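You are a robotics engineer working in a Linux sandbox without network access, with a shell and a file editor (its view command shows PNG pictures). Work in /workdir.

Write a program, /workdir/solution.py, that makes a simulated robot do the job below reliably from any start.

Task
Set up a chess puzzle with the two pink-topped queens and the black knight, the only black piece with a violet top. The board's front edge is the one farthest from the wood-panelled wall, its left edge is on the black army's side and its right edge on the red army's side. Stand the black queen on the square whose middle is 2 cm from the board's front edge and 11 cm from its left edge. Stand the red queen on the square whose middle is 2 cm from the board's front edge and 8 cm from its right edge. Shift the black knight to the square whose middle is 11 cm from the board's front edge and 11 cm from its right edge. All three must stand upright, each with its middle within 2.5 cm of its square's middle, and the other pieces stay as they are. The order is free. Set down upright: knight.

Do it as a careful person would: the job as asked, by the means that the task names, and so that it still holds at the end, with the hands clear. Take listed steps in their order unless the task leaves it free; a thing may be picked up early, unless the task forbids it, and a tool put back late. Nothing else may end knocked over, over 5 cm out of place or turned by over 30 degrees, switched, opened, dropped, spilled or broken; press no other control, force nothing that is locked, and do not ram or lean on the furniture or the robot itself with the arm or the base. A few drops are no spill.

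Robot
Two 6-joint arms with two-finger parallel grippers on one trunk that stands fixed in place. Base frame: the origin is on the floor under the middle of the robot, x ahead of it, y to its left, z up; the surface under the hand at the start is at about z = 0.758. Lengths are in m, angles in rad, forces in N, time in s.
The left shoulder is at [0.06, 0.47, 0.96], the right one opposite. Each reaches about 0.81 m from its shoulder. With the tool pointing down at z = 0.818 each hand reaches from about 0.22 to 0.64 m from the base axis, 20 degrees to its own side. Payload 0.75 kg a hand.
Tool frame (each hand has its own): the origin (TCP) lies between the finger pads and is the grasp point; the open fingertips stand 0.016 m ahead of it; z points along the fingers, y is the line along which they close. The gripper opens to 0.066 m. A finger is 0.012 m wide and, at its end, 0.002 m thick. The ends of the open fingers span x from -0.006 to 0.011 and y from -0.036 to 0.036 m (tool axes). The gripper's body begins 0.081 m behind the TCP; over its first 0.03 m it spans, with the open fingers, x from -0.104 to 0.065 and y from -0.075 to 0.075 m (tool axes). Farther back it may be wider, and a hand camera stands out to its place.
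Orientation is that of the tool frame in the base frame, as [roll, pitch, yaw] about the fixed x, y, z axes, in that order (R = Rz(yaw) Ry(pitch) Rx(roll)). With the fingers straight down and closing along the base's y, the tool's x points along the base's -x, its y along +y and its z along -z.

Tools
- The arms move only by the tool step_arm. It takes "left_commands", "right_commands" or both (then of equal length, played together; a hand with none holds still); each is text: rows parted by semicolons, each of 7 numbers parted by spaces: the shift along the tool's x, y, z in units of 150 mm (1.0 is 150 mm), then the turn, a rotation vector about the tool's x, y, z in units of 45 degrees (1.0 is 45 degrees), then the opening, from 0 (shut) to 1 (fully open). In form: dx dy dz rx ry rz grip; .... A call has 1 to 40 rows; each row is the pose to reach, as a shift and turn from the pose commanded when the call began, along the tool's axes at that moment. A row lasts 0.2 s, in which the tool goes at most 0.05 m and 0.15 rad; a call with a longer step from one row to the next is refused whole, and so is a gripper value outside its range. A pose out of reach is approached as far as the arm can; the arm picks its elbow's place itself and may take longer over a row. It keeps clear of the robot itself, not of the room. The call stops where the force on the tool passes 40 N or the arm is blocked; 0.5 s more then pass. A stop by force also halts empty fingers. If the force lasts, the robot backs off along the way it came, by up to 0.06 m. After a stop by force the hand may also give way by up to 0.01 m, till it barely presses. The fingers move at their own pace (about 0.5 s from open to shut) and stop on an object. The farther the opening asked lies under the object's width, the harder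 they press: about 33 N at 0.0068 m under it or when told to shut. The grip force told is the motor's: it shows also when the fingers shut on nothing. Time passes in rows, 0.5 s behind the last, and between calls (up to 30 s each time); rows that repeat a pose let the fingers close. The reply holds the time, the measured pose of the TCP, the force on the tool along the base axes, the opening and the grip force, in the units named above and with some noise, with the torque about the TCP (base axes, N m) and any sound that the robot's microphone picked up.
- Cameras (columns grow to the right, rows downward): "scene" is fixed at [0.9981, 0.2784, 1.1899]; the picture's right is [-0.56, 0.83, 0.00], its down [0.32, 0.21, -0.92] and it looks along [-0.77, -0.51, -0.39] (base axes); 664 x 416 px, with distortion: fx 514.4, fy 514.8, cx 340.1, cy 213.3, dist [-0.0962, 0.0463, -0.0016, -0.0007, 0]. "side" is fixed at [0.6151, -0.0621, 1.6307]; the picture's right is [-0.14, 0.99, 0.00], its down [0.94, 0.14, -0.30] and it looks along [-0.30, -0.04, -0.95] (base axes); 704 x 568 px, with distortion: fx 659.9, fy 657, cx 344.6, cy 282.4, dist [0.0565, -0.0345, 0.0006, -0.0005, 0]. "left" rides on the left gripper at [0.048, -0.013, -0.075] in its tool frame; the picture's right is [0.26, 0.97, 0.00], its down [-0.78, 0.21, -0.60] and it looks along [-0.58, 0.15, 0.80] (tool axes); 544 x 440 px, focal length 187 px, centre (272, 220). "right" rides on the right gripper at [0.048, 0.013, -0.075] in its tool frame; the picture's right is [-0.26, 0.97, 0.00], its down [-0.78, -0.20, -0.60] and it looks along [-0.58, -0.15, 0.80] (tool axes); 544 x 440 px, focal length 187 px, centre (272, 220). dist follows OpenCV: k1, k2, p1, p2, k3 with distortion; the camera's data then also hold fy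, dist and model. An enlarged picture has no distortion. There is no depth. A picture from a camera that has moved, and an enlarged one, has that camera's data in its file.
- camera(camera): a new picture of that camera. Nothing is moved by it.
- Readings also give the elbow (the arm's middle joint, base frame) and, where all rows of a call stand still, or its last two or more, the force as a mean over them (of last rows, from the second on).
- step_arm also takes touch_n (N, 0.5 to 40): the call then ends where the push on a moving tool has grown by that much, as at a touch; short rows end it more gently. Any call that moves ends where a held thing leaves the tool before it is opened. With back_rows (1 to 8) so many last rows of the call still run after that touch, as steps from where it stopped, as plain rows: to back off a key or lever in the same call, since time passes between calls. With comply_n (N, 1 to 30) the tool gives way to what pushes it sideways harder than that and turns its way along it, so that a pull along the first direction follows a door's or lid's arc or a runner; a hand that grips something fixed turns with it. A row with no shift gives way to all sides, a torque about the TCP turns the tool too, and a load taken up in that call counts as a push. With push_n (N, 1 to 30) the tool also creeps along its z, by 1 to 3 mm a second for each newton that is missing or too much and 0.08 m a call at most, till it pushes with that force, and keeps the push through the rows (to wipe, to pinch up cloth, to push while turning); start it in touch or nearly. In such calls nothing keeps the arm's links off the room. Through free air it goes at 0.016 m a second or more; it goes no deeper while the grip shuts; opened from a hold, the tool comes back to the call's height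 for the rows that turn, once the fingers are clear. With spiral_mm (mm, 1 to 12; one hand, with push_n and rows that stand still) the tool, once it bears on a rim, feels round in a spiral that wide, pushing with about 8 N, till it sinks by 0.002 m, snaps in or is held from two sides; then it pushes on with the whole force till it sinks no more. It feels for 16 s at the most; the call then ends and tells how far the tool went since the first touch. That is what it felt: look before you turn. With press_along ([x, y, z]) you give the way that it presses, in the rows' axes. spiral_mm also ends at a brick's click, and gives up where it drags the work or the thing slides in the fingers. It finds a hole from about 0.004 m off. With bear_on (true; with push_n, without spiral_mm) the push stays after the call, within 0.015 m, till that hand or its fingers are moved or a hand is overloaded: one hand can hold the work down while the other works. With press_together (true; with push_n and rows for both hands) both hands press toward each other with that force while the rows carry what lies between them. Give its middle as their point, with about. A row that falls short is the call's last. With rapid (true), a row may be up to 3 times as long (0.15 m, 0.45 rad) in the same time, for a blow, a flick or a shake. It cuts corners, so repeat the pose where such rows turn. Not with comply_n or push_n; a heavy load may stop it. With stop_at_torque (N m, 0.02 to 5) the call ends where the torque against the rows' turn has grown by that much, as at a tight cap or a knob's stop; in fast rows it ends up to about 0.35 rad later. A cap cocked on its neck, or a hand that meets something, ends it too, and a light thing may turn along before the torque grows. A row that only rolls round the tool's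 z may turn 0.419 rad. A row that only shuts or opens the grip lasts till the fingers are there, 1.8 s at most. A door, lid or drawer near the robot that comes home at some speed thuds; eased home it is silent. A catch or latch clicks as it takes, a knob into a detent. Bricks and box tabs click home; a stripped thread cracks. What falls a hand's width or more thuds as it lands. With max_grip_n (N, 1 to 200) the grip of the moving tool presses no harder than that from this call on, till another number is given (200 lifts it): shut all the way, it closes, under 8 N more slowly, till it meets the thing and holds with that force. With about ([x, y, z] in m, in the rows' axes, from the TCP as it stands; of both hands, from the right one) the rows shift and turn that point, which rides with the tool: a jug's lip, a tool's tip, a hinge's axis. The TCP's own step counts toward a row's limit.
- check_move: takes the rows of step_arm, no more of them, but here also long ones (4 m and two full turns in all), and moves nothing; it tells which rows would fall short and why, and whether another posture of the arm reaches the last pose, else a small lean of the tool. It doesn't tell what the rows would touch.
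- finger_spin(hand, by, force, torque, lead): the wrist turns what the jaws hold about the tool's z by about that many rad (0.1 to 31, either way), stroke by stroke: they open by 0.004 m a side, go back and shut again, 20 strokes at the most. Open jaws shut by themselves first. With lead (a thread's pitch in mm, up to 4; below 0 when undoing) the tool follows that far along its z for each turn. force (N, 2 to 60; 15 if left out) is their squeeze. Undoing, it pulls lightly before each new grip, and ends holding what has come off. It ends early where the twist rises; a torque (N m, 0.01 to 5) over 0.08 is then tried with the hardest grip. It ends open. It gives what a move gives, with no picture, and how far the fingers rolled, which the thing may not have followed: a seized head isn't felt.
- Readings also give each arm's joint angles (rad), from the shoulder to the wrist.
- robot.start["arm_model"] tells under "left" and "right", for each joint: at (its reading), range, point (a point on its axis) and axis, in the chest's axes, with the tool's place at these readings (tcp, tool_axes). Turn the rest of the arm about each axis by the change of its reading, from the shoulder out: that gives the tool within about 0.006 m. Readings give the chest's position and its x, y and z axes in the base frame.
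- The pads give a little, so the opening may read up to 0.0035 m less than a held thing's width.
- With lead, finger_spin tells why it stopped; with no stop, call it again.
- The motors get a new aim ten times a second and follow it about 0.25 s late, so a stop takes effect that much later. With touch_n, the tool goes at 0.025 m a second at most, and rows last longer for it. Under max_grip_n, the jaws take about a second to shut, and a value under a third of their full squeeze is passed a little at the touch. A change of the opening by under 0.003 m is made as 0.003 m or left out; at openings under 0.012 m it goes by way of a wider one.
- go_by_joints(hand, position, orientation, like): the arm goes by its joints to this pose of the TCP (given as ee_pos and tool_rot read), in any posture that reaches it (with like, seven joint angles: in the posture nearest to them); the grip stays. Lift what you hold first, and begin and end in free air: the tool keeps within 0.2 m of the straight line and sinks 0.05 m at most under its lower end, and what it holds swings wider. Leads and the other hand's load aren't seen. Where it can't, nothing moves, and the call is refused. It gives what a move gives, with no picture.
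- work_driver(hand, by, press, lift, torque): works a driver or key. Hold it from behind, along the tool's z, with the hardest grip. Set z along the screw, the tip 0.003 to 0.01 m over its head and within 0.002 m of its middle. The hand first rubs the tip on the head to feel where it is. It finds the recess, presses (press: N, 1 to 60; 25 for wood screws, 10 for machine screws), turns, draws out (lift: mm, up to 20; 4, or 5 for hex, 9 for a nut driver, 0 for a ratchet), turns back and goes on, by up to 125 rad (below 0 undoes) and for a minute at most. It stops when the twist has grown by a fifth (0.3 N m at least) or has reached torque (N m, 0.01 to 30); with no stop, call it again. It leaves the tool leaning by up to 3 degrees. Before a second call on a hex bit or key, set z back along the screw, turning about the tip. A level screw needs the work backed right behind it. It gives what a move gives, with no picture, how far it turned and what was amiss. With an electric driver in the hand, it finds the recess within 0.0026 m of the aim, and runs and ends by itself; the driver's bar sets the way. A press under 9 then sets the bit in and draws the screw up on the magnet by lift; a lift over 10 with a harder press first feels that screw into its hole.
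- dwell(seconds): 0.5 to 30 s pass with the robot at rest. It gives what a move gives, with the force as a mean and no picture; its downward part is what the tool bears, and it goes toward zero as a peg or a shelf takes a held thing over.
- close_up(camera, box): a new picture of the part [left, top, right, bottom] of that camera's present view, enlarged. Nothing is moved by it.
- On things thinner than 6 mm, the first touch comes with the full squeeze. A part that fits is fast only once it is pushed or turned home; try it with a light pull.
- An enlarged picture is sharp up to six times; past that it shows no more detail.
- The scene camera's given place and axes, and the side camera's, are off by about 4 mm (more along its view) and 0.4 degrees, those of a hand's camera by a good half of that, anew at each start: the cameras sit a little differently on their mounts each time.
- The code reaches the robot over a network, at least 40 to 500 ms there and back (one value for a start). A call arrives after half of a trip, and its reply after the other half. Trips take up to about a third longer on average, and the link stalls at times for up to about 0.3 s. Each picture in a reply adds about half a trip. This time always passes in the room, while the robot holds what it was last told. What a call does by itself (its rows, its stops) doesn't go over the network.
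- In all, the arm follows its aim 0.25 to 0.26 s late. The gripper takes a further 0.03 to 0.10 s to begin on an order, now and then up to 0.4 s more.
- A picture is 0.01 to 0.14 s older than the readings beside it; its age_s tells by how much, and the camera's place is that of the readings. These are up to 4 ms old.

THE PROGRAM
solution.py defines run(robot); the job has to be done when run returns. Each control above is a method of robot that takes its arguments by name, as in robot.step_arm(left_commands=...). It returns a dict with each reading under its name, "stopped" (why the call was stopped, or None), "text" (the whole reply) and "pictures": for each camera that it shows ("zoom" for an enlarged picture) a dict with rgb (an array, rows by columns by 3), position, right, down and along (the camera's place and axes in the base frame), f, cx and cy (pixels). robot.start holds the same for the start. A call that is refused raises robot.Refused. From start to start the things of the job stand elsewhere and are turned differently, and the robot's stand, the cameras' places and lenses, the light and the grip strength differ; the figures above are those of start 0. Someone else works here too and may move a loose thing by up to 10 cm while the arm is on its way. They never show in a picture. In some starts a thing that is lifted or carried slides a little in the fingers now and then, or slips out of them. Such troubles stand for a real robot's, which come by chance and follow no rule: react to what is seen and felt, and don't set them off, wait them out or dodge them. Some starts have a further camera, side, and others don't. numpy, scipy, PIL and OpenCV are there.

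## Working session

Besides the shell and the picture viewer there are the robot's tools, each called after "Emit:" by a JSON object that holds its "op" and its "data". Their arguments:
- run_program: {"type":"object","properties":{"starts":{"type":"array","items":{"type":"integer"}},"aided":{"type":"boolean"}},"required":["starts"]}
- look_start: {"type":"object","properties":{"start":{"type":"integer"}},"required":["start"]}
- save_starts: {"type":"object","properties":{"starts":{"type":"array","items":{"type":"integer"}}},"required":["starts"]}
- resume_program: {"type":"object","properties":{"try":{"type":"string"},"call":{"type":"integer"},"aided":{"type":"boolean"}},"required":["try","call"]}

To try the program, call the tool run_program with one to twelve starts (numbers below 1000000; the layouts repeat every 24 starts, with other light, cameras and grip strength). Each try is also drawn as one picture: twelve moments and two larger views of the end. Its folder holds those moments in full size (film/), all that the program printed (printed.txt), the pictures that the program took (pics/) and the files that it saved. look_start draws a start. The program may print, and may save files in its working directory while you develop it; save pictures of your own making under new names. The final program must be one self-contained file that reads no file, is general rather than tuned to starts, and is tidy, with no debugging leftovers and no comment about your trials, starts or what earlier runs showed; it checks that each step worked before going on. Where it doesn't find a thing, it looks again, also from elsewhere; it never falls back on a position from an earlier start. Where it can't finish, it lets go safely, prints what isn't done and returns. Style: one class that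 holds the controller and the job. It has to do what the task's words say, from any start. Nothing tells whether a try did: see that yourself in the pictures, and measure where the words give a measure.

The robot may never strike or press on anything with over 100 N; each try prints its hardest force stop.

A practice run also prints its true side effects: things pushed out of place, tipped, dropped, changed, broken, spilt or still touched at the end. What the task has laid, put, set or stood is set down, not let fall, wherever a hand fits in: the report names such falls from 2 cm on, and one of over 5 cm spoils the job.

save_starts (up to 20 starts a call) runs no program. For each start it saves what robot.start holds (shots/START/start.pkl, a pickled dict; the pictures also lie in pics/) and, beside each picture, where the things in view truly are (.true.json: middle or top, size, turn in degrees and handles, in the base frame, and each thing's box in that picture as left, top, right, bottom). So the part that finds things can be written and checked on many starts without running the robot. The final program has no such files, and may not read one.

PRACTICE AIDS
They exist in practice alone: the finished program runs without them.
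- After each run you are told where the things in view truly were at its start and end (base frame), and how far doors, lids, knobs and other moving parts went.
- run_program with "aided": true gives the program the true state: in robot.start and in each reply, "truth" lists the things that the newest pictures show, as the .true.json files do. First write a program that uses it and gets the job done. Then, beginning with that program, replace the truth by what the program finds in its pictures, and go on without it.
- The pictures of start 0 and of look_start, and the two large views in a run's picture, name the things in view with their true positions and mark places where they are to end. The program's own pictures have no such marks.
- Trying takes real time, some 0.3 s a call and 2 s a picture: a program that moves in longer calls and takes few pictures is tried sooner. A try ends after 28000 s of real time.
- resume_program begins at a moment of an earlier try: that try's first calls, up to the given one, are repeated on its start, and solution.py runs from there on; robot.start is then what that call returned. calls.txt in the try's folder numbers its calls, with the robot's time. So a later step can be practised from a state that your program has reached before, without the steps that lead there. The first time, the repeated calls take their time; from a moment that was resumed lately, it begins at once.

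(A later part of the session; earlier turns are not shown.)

Emit:
{"op": "run_program", "data": {"starts": [200,201,202,203,204,205,206,207,208,209,210,211]}}

```text
start 200: the program ran to its end; ended at 274 s after 146 calls; force stops 0; side effects: none; picture: runs/023_start200/film.png
truly, at the start (base frame, m): chess knight middle [0.603, -0.182, 0.798], turned -123.0 degrees; chess square e5 top [0.58, -0.249, 0.778], turned -135.0 degrees; chess queen middle [0.458, -0.013, 0.763], turned 45.0 degrees; chess square h4 top [0.541, -0.166, 0.778], turned -135.0 degrees; chess queen middle [0.373, -0.079, 0.763], turned 38.0 degrees; chess square h6 top [0.501, -0.209, 0.778], turned -135.0 degrees; chess king middle [0.519, -0.308, 0.803], turned -93.0 degrees; chess bishop middle [0.56, -0.349, 0.798], turned -77.0 degrees; chess bishop middle [0.5, -0.288, 0.798], turned -49.0 degrees; chess knight middle [0.48, -0.272, 0.798], turned -105.0 degrees; chess knight middle [0.582, -0.369, 0.798], turned -77.0 degrees; chess rook middle [0.461, -0.252, 0.795], turned -136.0 degrees; chess rook middle [0.599, -0.387, 0.795], turned -49.0 degrees; chess pawn middle [0.52, -0.267, 0.793], turned -80.0 degrees; chess pawn middle [0.58, -0.327, 0.793], turned -65.0 degrees; chess pawn middle [0.5, -0.247, 0.793], turned 175.0 degrees
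truly, at the end (base frame, m): chess knight middle [0.582, -0.248, 0.798], turned -85.0 degrees; chess square e5 top [0.58, -0.249, 0.778], turned -135.0 degrees; chess queen middle [0.539, -0.165, 0.801], turned 37.0 degrees; chess square h4 top [0.541, -0.166, 0.778], turned -135.0 degrees; chess queen middle [0.503, -0.205, 0.801], turned 54.0 degrees; chess square h6 top [0.501, -0.209, 0.778], turned -135.0 degrees; chess rook middle [0.461, -0.252, 0.795], turned -136.0 degrees; chess knight middle [0.48, -0.272, 0.798], turned -105.0 degrees; chess pawn middle [0.483, -0.23, 0.793], turned -143.0 degrees; chess bishop middle [0.5, -0.288, 0.798], turned -49.0 degrees; chess pawn middle [0.5, -0.247, 0.793], turned 175.0 degrees; chess king middle [0.519, -0.308, 0.803], turned -93.0 degrees; chess pawn middle [0.52, -0.267, 0.793], turned -80.0 degrees; chess bishop middle [0.56, -0.349, 0.798], turned -77.0 degrees; chess board middle [0.558, -0.293, 0.769], turned -135.0 degrees; chess pawn middle [0.583, -0.288, 0.793], turned -141.0 degrees
truly, parts that move: chess board half turns from 0 (shut) to 180 (open) degrees: 0 at the start, 0 to 0 on the way, -0 at the end

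start 201: the program ran to its end; ended at 212 s after 144 calls; force stops 0; side effects: none; picture: runs/023_start201/film.png
truly, at the start (base frame, m): chess knight middle [0.639, -0.147, 0.798], turned -123.0 degrees; chess square e5 top [0.615, -0.213, 0.778], turned -135.0 degrees; chess queen middle [0.534, 0.021, 0.763], turned 172.0 degrees; chess square h4 top [0.577, -0.13, 0.778], turned -135.0 degrees; chess queen middle [0.395, -0.09, 0.763], turned 87.0 degrees; chess square h6 top [0.536, -0.174, 0.778], turned -135.0 degrees; chess king middle [0.554, -0.273, 0.803], turned -93.0 degrees; chess bishop middle [0.595, -0.314, 0.798], turned -77.0 degrees; chess bishop middle [0.535, -0.253, 0.798], turned -49.0 degrees; chess knight middle [0.516, -0.237, 0.798], turned -105.0 degrees; chess knight middle [0.618, -0.334, 0.798], turned -77.0 degrees; chess rook middle [0.497, -0.217, 0.795], turned -136.0 degrees; chess rook middle [0.635, -0.352, 0.795], turned -49.0 degrees; chess pawn middle [0.616, -0.291, 0.793], turned -65.0 degrees; chess pawn middle [0.556, -0.231, 0.793], turned -80.0 degrees; chess pawn middle [0.535, -0.212, 0.793], turned 175.0 degrees
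truly, at the end (base frame, m): chess knight middle [0.618, -0.214, 0.798], turned -92.0 degrees; chess square e5 top [0.615, -0.213, 0.778], turned -135.0 degrees; chess queen middle [0.576, -0.129, 0.801], turned 157.0 degrees; chess square h4 top [0.577, -0.13, 0.778], turned -135.0 degrees; chess queen middle [0.538, -0.172, 0.801], turned 115.0 degrees; chess square h6 top [0.536, -0.174, 0.778], turned -135.0 degrees; chess rook middle [0.497, -0.217, 0.795], turned -136.0 degrees; chess knight middle [0.516, -0.237, 0.798], turned -105.0 degrees; chess bishop middle [0.535, -0.253, 0.798], turned -49.0 degrees; chess pawn middle [0.519, -0.194, 0.793], turned -143.0 degrees; chess pawn middle [0.535, -0.212, 0.793], turned 175.0 degrees; chess king middle [0.554, -0.273, 0.803], turned -93.0 degrees; chess pawn middle [0.556, -0.231, 0.793], turned -80.0 degrees; chess bishop middle [0.595, -0.314, 0.798], turned -77.0 degrees
truly, parts that move: chess board half turns from 0 (shut) to 180 (open) degrees: 0 at the start, 0 to 0 on the way, -0 at the end

start 202: the program ran to its end; ended at 234 s after 146 calls; force stops 0; side effects: none; picture: runs/023_start202/film.png
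truly, at the start (base frame, m): chess knight middle [0.639, -0.147, 0.798], turned -123.0 degrees; chess square e5 top [0.615, -0.213, 0.778], turned -135.0 degrees; chess queen middle [0.476, 0.045, 0.763], turned -118.0 degrees; chess square h4 top [0.577, -0.13, 0.778], turned -135.0 degrees; chess queen middle [0.368, -0.081, 0.763], turned 166.0 degrees; chess square h6 top [0.536, -0.174, 0.778], turned -135.0 degrees; chess king middle [0.554, -0.273, 0.803], turned -93.0 degrees; chess bishop middle [0.535, -0.253, 0.798], turned -49.0 degrees; chess knight middle [0.516, -0.237, 0.798], turned -105.0 degrees; chess bishop middle [0.595, -0.314, 0.798], turned -77.0 degrees; chess rook middle [0.497, -0.217, 0.795], turned -136.0 degrees; chess knight middle [0.618, -0.334, 0.798], turned -77.0 degrees; chess pawn middle [0.556, -0.231, 0.793], turned -80.0 degrees; chess pawn middle [0.535, -0.212, 0.793], turned 175.0 degrees; chess pawn middle [0.616, -0.291, 0.793], turned -65.0 degrees; chess rook middle [0.635, -0.352, 0.795], turned -49.0 degrees
truly, at the end (base frame, m): chess knight middle [0.616, -0.212, 0.798], turned 150.0 degrees; chess square e5 top [0.615, -0.213, 0.778], turned -135.0 degrees; chess queen middle [0.576, -0.128, 0.801], turned -150.0 degrees; chess square h4 top [0.577, -0.13, 0.778], turned -135.0 degrees; chess queen middle [0.538, -0.172, 0.801], turned 174.0 degrees; chess square h6 top [0.536, -0.174, 0.778], turned -135.0 degrees; chess rook middle [0.497, -0.217, 0.795], turned -136.0 degrees; chess knight middle [0.516, -0.237, 0.798], turned -105.0 degrees; chess pawn middle [0.519, -0.194, 0.793], turned -143.0 degrees; chess bishop middle [0.535, -0.253, 0.798], turned -49.0 degrees; chess pawn middle [0.535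, -0.212, 0.793], turned 175.0 degrees; chess king middle [0.554, -0.273, 0.803], turned -93.0 degrees; chess pawn middle [0.556, -0.231, 0.793], turned -80.0 degrees; chess bishop middle [0.595, -0.314, 0.798], turned -77.0 degrees
truly, parts that move: chess board half turns from 0 (shut) to 180 (open) degrees: 0 at the start, 0 to 0 on the way, -0 at the end

start 203: the program ran to its end; ended at 211 s after 144 calls; force stops 0; side effects: none; picture: runs/023_start203/film.png
truly, at the start (base frame, m): chess knight middle [0.603, -0.182, 0.798], turned -123.0 degrees; chess square e5 top [0.58, -0.249, 0.778], turned -135.0 degrees; chess queen middle [0.48, 0.006, 0.763], turned -116.0 degrees; chess square h4 top [0.541, -0.166, 0.778], turned -135.0 degrees; chess queen middle [0.361, -0.106, 0.763], turned -44.0 degrees; chess square h6 top [0.501, -0.209, 0.778], turned -135.0 degrees; chess rook middle [0.461, -0.252, 0.795], turned -136.0 degrees; chess knight middle [0.48, -0.272, 0.798], turned -105.0 degrees; chess bishop middle [0.5, -0.288, 0.798], turned -49.0 degrees; chess king middle [0.519, -0.308, 0.803], turned -93.0 degrees; chess pawn middle [0.483, -0.23, 0.793], turned -143.0 degrees; chess pawn middle [0.5, -0.247, 0.793], turned 175.0 degrees; chess pawn middle [0.52, -0.267, 0.793], turned -80.0 degrees; chess bishop middle [0.56, -0.349, 0.798], turned -77.0 degrees; chess knight middle [0.582, -0.369, 0.798], turned -77.0 degrees; chess board middle [0.558, -0.293, 0.769], turned -135.0 degrees
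truly, at the end (base frame, m): chess knight middle [0.581, -0.249, 0.798], turned -85.0 degrees; chess square e5 top [0.58, -0.249, 0.778], turned -135.0 degrees; chess queen middle [0.539, -0.166, 0.801], turned -150.0 degrees; chess square h4 top [0.541, -0.166, 0.778], turned -135.0 degrees; chess queen middle [0.504, -0.206, 0.801], turned -66.0 degrees; chess square h6 top [0.501, -0.209, 0.778], turned -135.0 degrees; chess rook middle [0.461, -0.252, 0.795], turned -136.0 degrees; chess knight middle [0.48, -0.272, 0.798], turned -105.0 degrees; chess pawn middle [0.483, -0.23, 0.793], turned -143.0 degrees; chess bishop middle [0.5, -0.288, 0.798], turned -49.0 degrees; chess pawn middle [0.5, -0.247, 0.793], turned 175.0 degrees; chess king middle [0.519, -0.308, 0.803], turned -93.0 degrees; chess pawn middle [0.52, -0.267, 0.793], turned -80.0 degrees; chess bishop middle [0.56, -0.349, 0.798], turned -77.0 degrees; chess board middle [0.558, -0.293, 0.769], turned -135.0 degrees; chess pawn middle [0.583, -0.288, 0.793], turned -141.0 degrees
truly, parts that move: chess board half turns from 0 (shut) to 180 (open) degrees: 0 at the start, 0 to 0 on the way, -0 at the end

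start 204: the program ran to its end; ended at 203 s after 143 calls; force stops 0; side effects: none; picture: runs/023_start204/film.png
truly, at the start (base frame, m): chess knight middle [0.622, -0.156, 0.798], turned 79.0 degrees; chess square e5 top [0.615, -0.213, 0.778], turned -135.0 degrees; chess queen middle [0.516, 0.034, 0.763], turned 54.0 degrees; chess square h4 top [0.577, -0.13, 0.778], turned -135.0 degrees; chess queen middle [0.387, -0.107, 0.763], turned -179.0 degrees; chess square h6 top [0.536, -0.174, 0.778], turned -135.0 degrees; chess rook middle [0.497, -0.217, 0.795], turned -136.0 degrees; chess knight middle [0.516, -0.237, 0.798], turned -105.0 degrees; chess pawn middle [0.519, -0.194, 0.793], turned -143.0 degrees; chess bishop middle [0.535, -0.253, 0.798], turned -49.0 degrees; chess pawn middle [0.535, -0.212, 0.793], turned 175.0 degrees; chess king middle [0.554, -0.273, 0.803], turned -93.0 degrees; chess pawn middle [0.556, -0.231, 0.793], turned -80.0 degrees; chess bishop middle [0.595, -0.314, 0.798], turned -77.0 degrees; chess board middle [0.593, -0.257, 0.769], turned -135.0 degrees; chess pawn middle [0.618, -0.253, 0.793], turned -141.0 degrees
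truly, at the end (base frame, m): chess knight middle [0.613, -0.215, 0.798], turned 114.0 degrees; chess square e5 top [0.615, -0.213, 0.778], turned -135.0 degrees; chess queen middle [0.575, -0.131, 0.801], turned 37.0 degrees; chess square h4 top [0.577, -0.13, 0.778], turned -135.0 degrees; chess queen middle [0.538, -0.171, 0.801], turned 174.0 degrees; chess square h6 top [0.536, -0.174, 0.778], turned -135.0 degrees; chess rook middle [0.497, -0.217, 0.795], turned -136.0 degrees; chess knight middle [0.516, -0.237, 0.798], turned -105.0 degrees; chess pawn middle [0.519, -0.194, 0.793], turned -143.0 degrees; chess bishop middle [0.535, -0.253, 0.798], turned -49.0 degrees; chess pawn middle [0.535, -0.212, 0.793], turned 175.0 degrees; chess king middle [0.554, -0.273, 0.803], turned -93.0 degrees; chess pawn middle [0.556, -0.231, 0.793], turned -80.0 degrees
truly, parts that move: chess board half turns from 0 (shut) to 180 (open) degrees: 0 at the start, 0 to 0 on the way, -0 at the end

start 205: the program ran to its end; ended at 196 s after 143 calls; force stops 0; side effects: none; picture: runs/023_start205/film.png
truly, at the start (base frame, m): chess knight middle [0.639, -0.147, 0.798], turned -123.0 degrees; chess square e5 top [0.615, -0.213, 0.778], turned -135.0 degrees; chess queen middle [0.479, 0.031, 0.763], turned 116.0 degrees; chess square h4 top [0.577, -0.13, 0.778], turned -135.0 degrees; chess queen middle [0.433, -0.033, 0.763], turned 67.0 degrees; chess square h6 top [0.536, -0.174, 0.778], turned -135.0 degrees; chess rook middle [0.497, -0.217, 0.795], turned -136.0 degrees; chess knight middle [0.516, -0.237, 0.798], turned -105.0 degrees; chess bishop middle [0.535, -0.253, 0.798], turned -49.0 degrees; chess pawn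 middle [0.519, -0.194, 0.793], turned -143.0 degrees; chess pawn middle [0.535, -0.212, 0.793], turned 175.0 degrees; chess king middle [0.554, -0.273, 0.803], turned -93.0 degrees; chess pawn middle [0.556, -0.231, 0.793], turned -80.0 degrees; chess bishop middle [0.595, -0.314, 0.798], turned -77.0 degrees; chess board middle [0.593, -0.257, 0.769], turned -135.0 degrees; chess pawn middle [0.616, -0.291, 0.793], turned -65.0 degrees
truly, at the end (base frame, m): chess knight middle [0.617, -0.212, 0.798], turned -91.0 degrees; chess square e5 top [0.615, -0.213, 0.778], turned -135.0 degrees; chess queen middle [0.578, -0.129, 0.801], turned 96.0 degrees; chess square h4 top [0.577, -0.13, 0.778], turned -135.0 degrees; chess queen middle [0.539, -0.171, 0.801], turned 60.0 degrees; chess square h6 top [0.536, -0.174, 0.778], turned -135.0 degrees; chess rook middle [0.497, -0.217, 0.795], turned -136.0 degrees; chess knight middle [0.516, -0.237, 0.798], turned -105.0 degrees; chess bishop middle [0.535, -0.253, 0.798], turned -49.0 degrees; chess pawn middle [0.519, -0.194, 0.793], turned -143.0 degrees; chess king middle [0.554, -0.273, 0.803], turned -93.0 degrees; chess pawn middle [0.535, -0.212, 0.793], turned 175.0 degrees; chess pawn middle [0.556, -0.231, 0.793], turned -80.0 degrees; chess bishop middle [0.595, -0.314, 0.798], turned -77.0 degrees
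truly, parts that move: chess board half turns from 0 (shut) to 180 (open) degrees: 0 at the start, 0 to 0 on the way, -0 at the end

start 206: the program ran to its end; ended at 227 s after 142 calls; force stops 0; side effects: none; picture: runs/023_start206/film.png
truly, at the start (base frame, m): chess knight middle [0.622, -0.152, 0.798], turned 102.0 degrees; chess square e5 top [0.615, -0.213, 0.778], turned -135.0 degrees; chess queen middle [0.509, 0.004, 0.763], turned -56.0 degrees; chess square h4 top [0.577, -0.13, 0.778], turned -135.0 degrees; chess queen middle [0.39, -0.098, 0.763], turned 62.0 degrees; chess square h6 top [0.536, -0.174, 0.778], turned -135.0 degrees; chess king middle [0.554, -0.273, 0.803], turned -93.0 degrees; chess bishop middle [0.535, -0.253, 0.798], turned -49.0 degrees; chess knight middle [0.516, -0.237, 0.798], turned -105.0 degrees; chess bishop middle [0.595, -0.314, 0.798], turned -77.0 degrees; chess rook middle [0.497, -0.217, 0.795], turned -136.0 degrees; chess knight middle [0.618, -0.334, 0.798], turned -77.0 degrees; chess pawn middle [0.556, -0.231, 0.793], turned -80.0 degrees; chess pawn middle [0.535, -0.212, 0.793], turned 175.0 degrees; chess pawn middle [0.616, -0.291, 0.793], turned -65.0 degrees; chess rook middle [0.635, -0.352, 0.795], turned -49.0 degrees
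truly, at the end (base frame, m): chess knight middle [0.613, -0.216, 0.798], turned 150.0 degrees; chess square e5 top [0.615, -0.213, 0.778], turned -135.0 degrees; chess queen middle [0.577, -0.129, 0.801], turned -83.0 degrees; chess square h4 top [0.577, -0.13, 0.778], turned -135.0 degrees; chess queen middle [0.538, -0.171, 0.801], turned 54.0 degrees; chess square h6 top [0.536, -0.174, 0.778], turned -135.0 degrees; chess rook middle [0.497, -0.217, 0.795], turned -136.0 degrees; chess knight middle [0.516, -0.237, 0.798], turned -105.0 degrees; chess bishop middle [0.535, -0.253, 0.798], turned -49.0 degrees; chess pawn middle [0.519, -0.194, 0.793], turned -143.0 degrees; chess pawn middle [0.535, -0.212, 0.793], turned 175.0 degrees; chess king middle [0.554, -0.273, 0.803], turned -93.0 degrees; chess pawn middle [0.556, -0.231, 0.793], turned -80.0 degrees; chess bishop middle [0.595, -0.314, 0.798], turned -77.0 degrees
truly, parts that move: chess board half turns from 0 (shut) to 180 (open) degrees: 0 at the start, 0 to 0 on the way, -0 at the end

start 207: the program ran to its end; ended at 199 s after 146 calls; force stops 0; side effects: none; picture: runs/023_start207/film.png
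truly, at the start (base frame, m): chess knight middle [0.603, -0.182, 0.798], turned -123.0 degrees; chess square e5 top [0.58, -0.249, 0.778], turned -135.0 degrees; chess queen middle [0.466, -0.028, 0.763], turned 38.0 degrees; chess square h4 top [0.541, -0.166, 0.778], turned -135.0 degrees; chess queen middle [0.354, -0.146, 0.763], turned 61.0 degrees; chess square h6 top [0.501, -0.209, 0.778], turned -135.0 degrees; chess knight middle [0.48, -0.272, 0.798], turned -105.0 degrees; chess king middle [0.519, -0.308, 0.803], turned -93.0 degrees; chess bishop middle [0.5, -0.288, 0.798], turned -49.0 degrees; chess rook middle [0.461, -0.252, 0.795], turned -136.0 degrees; chess pawn middle [0.5, -0.247, 0.793], turned 175.0 degrees; chess pawn middle [0.52, -0.267, 0.793], turned -80.0 degrees; chess bishop middle [0.56, -0.349, 0.798], turned -77.0 degrees; chess pawn middle [0.483, -0.23, 0.793], turned -143.0 degrees; chess knight middle [0.582, -0.369, 0.798], turned -77.0 degrees; chess pawn middle [0.58, -0.327, 0.793], turned -65.0 degrees
truly, at the end (base frame, m): chess knight middle [0.582, -0.249, 0.798], turned -86.0 degrees; chess square e5 top [0.58, -0.249, 0.778], turned -135.0 degrees; chess queen middle [0.541, -0.166, 0.801], turned 36.0 degrees; chess square h4 top [0.541, -0.166, 0.778], turned -135.0 degrees; chess queen middle [0.503, -0.206, 0.801], turned 54.0 degrees; chess square h6 top [0.501, -0.209, 0.778], turned -135.0 degrees; chess rook middle [0.461, -0.252, 0.795], turned -136.0 degrees; chess knight middle [0.48, -0.272, 0.798], turned -105.0 degrees; chess pawn middle [0.483, -0.23, 0.793], turned -143.0 degrees; chess bishop middle [0.5, -0.288, 0.798], turned -49.0 degrees; chess pawn middle [0.5, -0.247, 0.793],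 turned 175.0 degrees; chess king middle [0.519, -0.308, 0.803], turned -93.0 degrees; chess pawn middle [0.52, -0.267, 0.793], turned -80.0 degrees; chess bishop middle [0.56, -0.349, 0.798], turned -77.0 degrees; chess board middle [0.558, -0.293, 0.769], turned -135.0 degrees; chess pawn middle [0.583, -0.288, 0.793], turned -141.0 degrees
truly, parts that move: chess board half turns from 0 (shut) to 180 (open) degrees: 0 at the start, 0 to 0 on the way, -0 at the end

start 208: the program ran to its end; ended at 195 s after 143 calls; force stops 0; side effects: none; picture: runs/023_start208/film.png
truly, at the start (base frame, m): chess knight middle [0.639, -0.147, 0.798], turned -123.0 degrees; chess square e5 top [0.615, -0.213, 0.778], turned -135.0 degrees; chess queen middle [0.504, 0.059, 0.763], turned 130.0 degrees; chess square h4 top [0.577, -0.13, 0.778], turned -135.0 degrees; chess queen middle [0.362, -0.083, 0.763], turned 79.0 degrees; chess square h6 top [0.536, -0.174, 0.778], turned -135.0 degrees; chess rook middle [0.497, -0.217, 0.795], turned -136.0 degrees; chess knight middle [0.516, -0.237, 0.798], turned -105.0 degrees; chess pawn middle [0.519, -0.194, 0.793], turned -143.0 degrees; chess bishop middle [0.535, -0.253, 0.798], turned -49.0 degrees; chess pawn middle [0.535, -0.212, 0.793], turned 175.0 degrees; chess king middle [0.554, -0.273, 0.803], turned -93.0 degrees; chess pawn middle [0.556, -0.231, 0.793], turned -80.0 degrees; chess bishop middle [0.595, -0.314, 0.798], turned -77.0 degrees; chess board middle [0.593, -0.257, 0.769], turned -135.0 degrees; chess pawn middle [0.618, -0.253, 0.793], turned -141.0 degrees
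truly, at the end (base frame, m): chess knight middle [0.618, -0.213, 0.798], turned -91.0 degrees; chess square e5 top [0.615, -0.213, 0.778], turned -135.0 degrees; chess queen middle [0.578, -0.129, 0.801], turned 84.0 degrees; chess square h4 top [0.577, -0.13, 0.778], turned -135.0 degrees; chess queen middle [0.539, -0.171, 0.801], turned 60.0 degrees; chess square h6 top [0.536, -0.174, 0.778], turned -135.0 degrees; chess rook middle [0.497, -0.217, 0.795], turned -136.0 degrees; chess knight middle [0.516, -0.237, 0.798], turned -105.0 degrees; chess bishop middle [0.535, -0.253, 0.798], turned -49.0 degrees; chess pawn middle [0.519, -0.194, 0.793], turned -143.0 degrees; chess pawn middle [0.535, -0.212, 0.793], turned 175.0 degrees; chess king middle [0.554, -0.273, 0.803], turned -93.0 degrees; chess pawn middle [0.556, -0.231, 0.793], turned -80.0 degrees; chess bishop middle [0.595, -0.314, 0.798], turned -77.0 degrees
truly, parts that move: chess board half turns from 0 (shut) to 180 (open) degrees: 0 at the start, 0 to 0 on the way, -0 at the end

start 209: the program ran to its end; ended at 224 s after 142 calls; force stops 0; side effects: none; picture: runs/023_start209/film.png
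truly, at the start (base frame, m): chess knight middle [0.599, -0.202, 0.798], turned -58.0 degrees; chess square e5 top [0.58, -0.249, 0.778], turned -135.0 degrees; chess queen middle [0.453, -0.005, 0.763], turned -8.0 degrees; chess square h4 top [0.541, -0.166, 0.778], turned -135.0 degrees; chess queen middle [0.373, -0.092, 0.763], turned -87.0 degrees; chess square h6 top [0.501, -0.209, 0.778], turned -135.0 degrees; chess knight middle [0.48, -0.272, 0.798], turned -105.0 degrees; chess rook middle [0.461, -0.252, 0.795], turned -136.0 degrees; chess bishop middle [0.5, -0.288, 0.798], turned -49.0 degrees; chess king middle [0.519, -0.308, 0.803], turned -93.0 degrees; chess pawn middle [0.5, -0.247, 0.793], turned 175.0 degrees; chess pawn middle [0.483, -0.23, 0.793], turned -143.0 degrees; chess pawn middle [0.52, -0.267, 0.793], turned -80.0 degrees; chess bishop middle [0.56, -0.349, 0.798], turned -77.0 degrees; chess pawn middle [0.58, -0.327, 0.793], turned -65.0 degrees; chess pawn middle [0.583, -0.288, 0.793], turned -141.0 degrees
truly, at the end (base frame, m): chess knight middle [0.581, -0.248, 0.798], turned -30.0 degrees; chess square e5 top [0.58, -0.249, 0.778], turned -135.0 degrees; chess queen middle [0.54, -0.163, 0.801], turned -24.0 degrees; chess square h4 top [0.541, -0.166, 0.778], turned -135.0 degrees; chess queen middle [0.505, -0.205, 0.801], turned -66.0 degrees; chess square h6 top [0.501, -0.209, 0.778], turned -135.0 degrees; chess rook middle [0.461, -0.252, 0.795], turned -136.0 degrees; chess knight middle [0.48, -0.272, 0.798], turned -105.0 degrees; chess pawn middle [0.483, -0.23, 0.793], turned -143.0 degrees; chess bishop middle [0.5, -0.288, 0.798], turned -49.0 degrees; chess pawn middle [0.5, -0.247, 0.793],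 turned 175.0 degrees; chess king middle [0.519, -0.308, 0.803], turned -93.0 degrees; chess pawn middle [0.52, -0.267, 0.793], turned -80.0 degrees; chess bishop middle [0.56, -0.349, 0.798], turned -77.0 degrees; chess board middle [0.558, -0.293, 0.769], turned -135.0 degrees; chess pawn middle [0.583, -0.288, 0.793], turned -141.0 degrees
truly, parts that move: chess board half turns from 0 (shut) to 180 (open) degrees: 0 at the start, 0 to 0 on the way, -0 at the end

start 210: the program ran to its end; ended at 196 s after 145 calls; force stops 0; side effects: none; picture: runs/023_start210/film.png
truly, at the start (base frame, m): chess knight middle [0.603, -0.182, 0.798], turned -123.0 degrees; chess square e5 top [0.58, -0.249, 0.778], turned -135.0 degrees; chess queen middle [0.46, 0.007, 0.763], turned 157.0 degrees; chess square h4 top [0.541, -0.166, 0.778], turned -135.0 degrees; chess queen middle [0.368, -0.079, 0.763], turned 19.0 degrees; chess square h6 top [0.501, -0.209, 0.778], turned -135.0 degrees; chess rook middle [0.461, -0.252, 0.795], turned -136.0 degrees; chess knight middle [0.48, -0.272, 0.798], turned -105.0 degrees; chess bishop middle [0.5, -0.288, 0.798], turned -49.0 degrees; chess king middle [0.519, -0.308, 0.803], turned -93.0 degrees; chess pawn middle [0.483, -0.23, 0.793], turned -143.0 degrees; chess pawn middle [0.5, -0.247, 0.793], turned 175.0 degrees; chess pawn middle [0.52, -0.267, 0.793], turned -80.0 degrees; chess bishop middle [0.56, -0.349, 0.798], turned -77.0 degrees; chess pawn middle [0.58, -0.327, 0.793], turned -65.0 degrees; chess knight middle [0.582, -0.369, 0.798], turned -77.0 degrees
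truly, at the end (base frame, m): chess knight middle [0.582, -0.248, 0.798], turned -86.0 degrees; chess square e5 top [0.58, -0.249, 0.778], turned -135.0 degrees; chess queen middle [0.542, -0.163, 0.801], turned 150.0 degrees; chess square h4 top [0.541, -0.166, 0.778], turned -135.0 degrees; chess queen middle [0.504, -0.206, 0.801], turned -7.0 degrees; chess square h6 top [0.501, -0.209, 0.778], turned -135.0 degrees; chess rook middle [0.461, -0.252, 0.795], turned -136.0 degrees; chess knight middle [0.48, -0.272, 0.798], turned -105.0 degrees; chess pawn middle [0.483, -0.23, 0.793], turned -143.0 degrees; chess bishop middle [0.5, -0.288, 0.798], turned -49.0 degrees; chess pawn middle [0.5, -0.247, 0.793], turned 175.0 degrees; chess king middle [0.519, -0.308, 0.803], turned -93.0 degrees; chess pawn middle [0.52, -0.267, 0.793], turned -80.0 degrees; chess bishop middle [0.56, -0.349, 0.798], turned -77.0 degrees; chess board middle [0.558, -0.293, 0.769], turned -135.0 degrees; chess pawn middle [0.583, -0.288, 0.793], turned -141.0 degrees
truly, parts that move: chess board half turns from 0 (shut) to 180 (open) degrees: 0 at the start, 0 to 0 on the way, -0 at the end

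start 211: the program ran to its end; ended at 191 s after 140 calls; force stops 0; side effects: none; picture: runs/023_start211/film.png
truly, at the start (base frame, m): chess knight middle [0.639, -0.147, 0.798], turned -123.0 degrees; chess square e5 top [0.615, -0.213, 0.778], turned -135.0 degrees; chess queen middle [0.517, 0.04, 0.763], turned 156.0 degrees; chess square h4 top [0.577, -0.13, 0.778], turned -135.0 degrees; chess queen middle [0.375, -0.083, 0.763], turned -151.0 degrees; chess square h6 top [0.536, -0.174, 0.778], turned -135.0 degrees; chess knight middle [0.516, -0.237, 0.798], turned -105.0 degrees; chess king middle [0.554, -0.273, 0.803], turned -93.0 degrees; chess bishop middle [0.535, -0.253, 0.798], turned -49.0 degrees; chess rook middle [0.497, -0.217, 0.795], turned -136.0 degrees; chess bishop middle [0.595, -0.314, 0.798], turned -77.0 degrees; chess pawn middle [0.535, -0.212, 0.793], turned 175.0 degrees; chess pawn middle [0.556, -0.231, 0.793], turned -80.0 degrees; chess pawn middle [0.519, -0.194, 0.793], turned -143.0 degrees; chess knight middle [0.618, -0.334, 0.798], turned -77.0 degrees; chess pawn middle [0.616, -0.291, 0.793], turned -65.0 degrees
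truly, at the end (base frame, m): chess knight middle [0.616, -0.215, 0.798], turned -92.0 degrees; chess square e5 top [0.615, -0.213, 0.778], turned -135.0 degrees; chess queen middle [0.576, -0.13, 0.801], turned 156.0 degrees; chess square h4 top [0.577, -0.13, 0.778], turned -135.0 degrees; chess queen middle [0.539, -0.171, 0.801], turned -127.0 degrees; chess square h6 top [0.536, -0.174, 0.778], turned -135.0 degrees; chess rook middle [0.497, -0.217, 0.795], turned -136.0 degrees; chess knight middle [0.516, -0.237, 0.798], turned -105.0 degrees; chess pawn middle [0.519, -0.194, 0.793], turned -143.0 degrees; chess bishop middle [0.535, -0.253, 0.798], turned -49.0 degrees; chess pawn middle [0.535, -0.212, 0.793], turned 175.0 degrees; chess king middle [0.554, -0.273, 0.803], turned -93.0 degrees; chess pawn middle [0.556, -0.231, 0.793], turned -80.0 degrees
truly, parts that move: chess board half turns from 0 (shut) to 180 (open) degrees: 0 at the start, 0 to 0 on the way, -0 at the end
```

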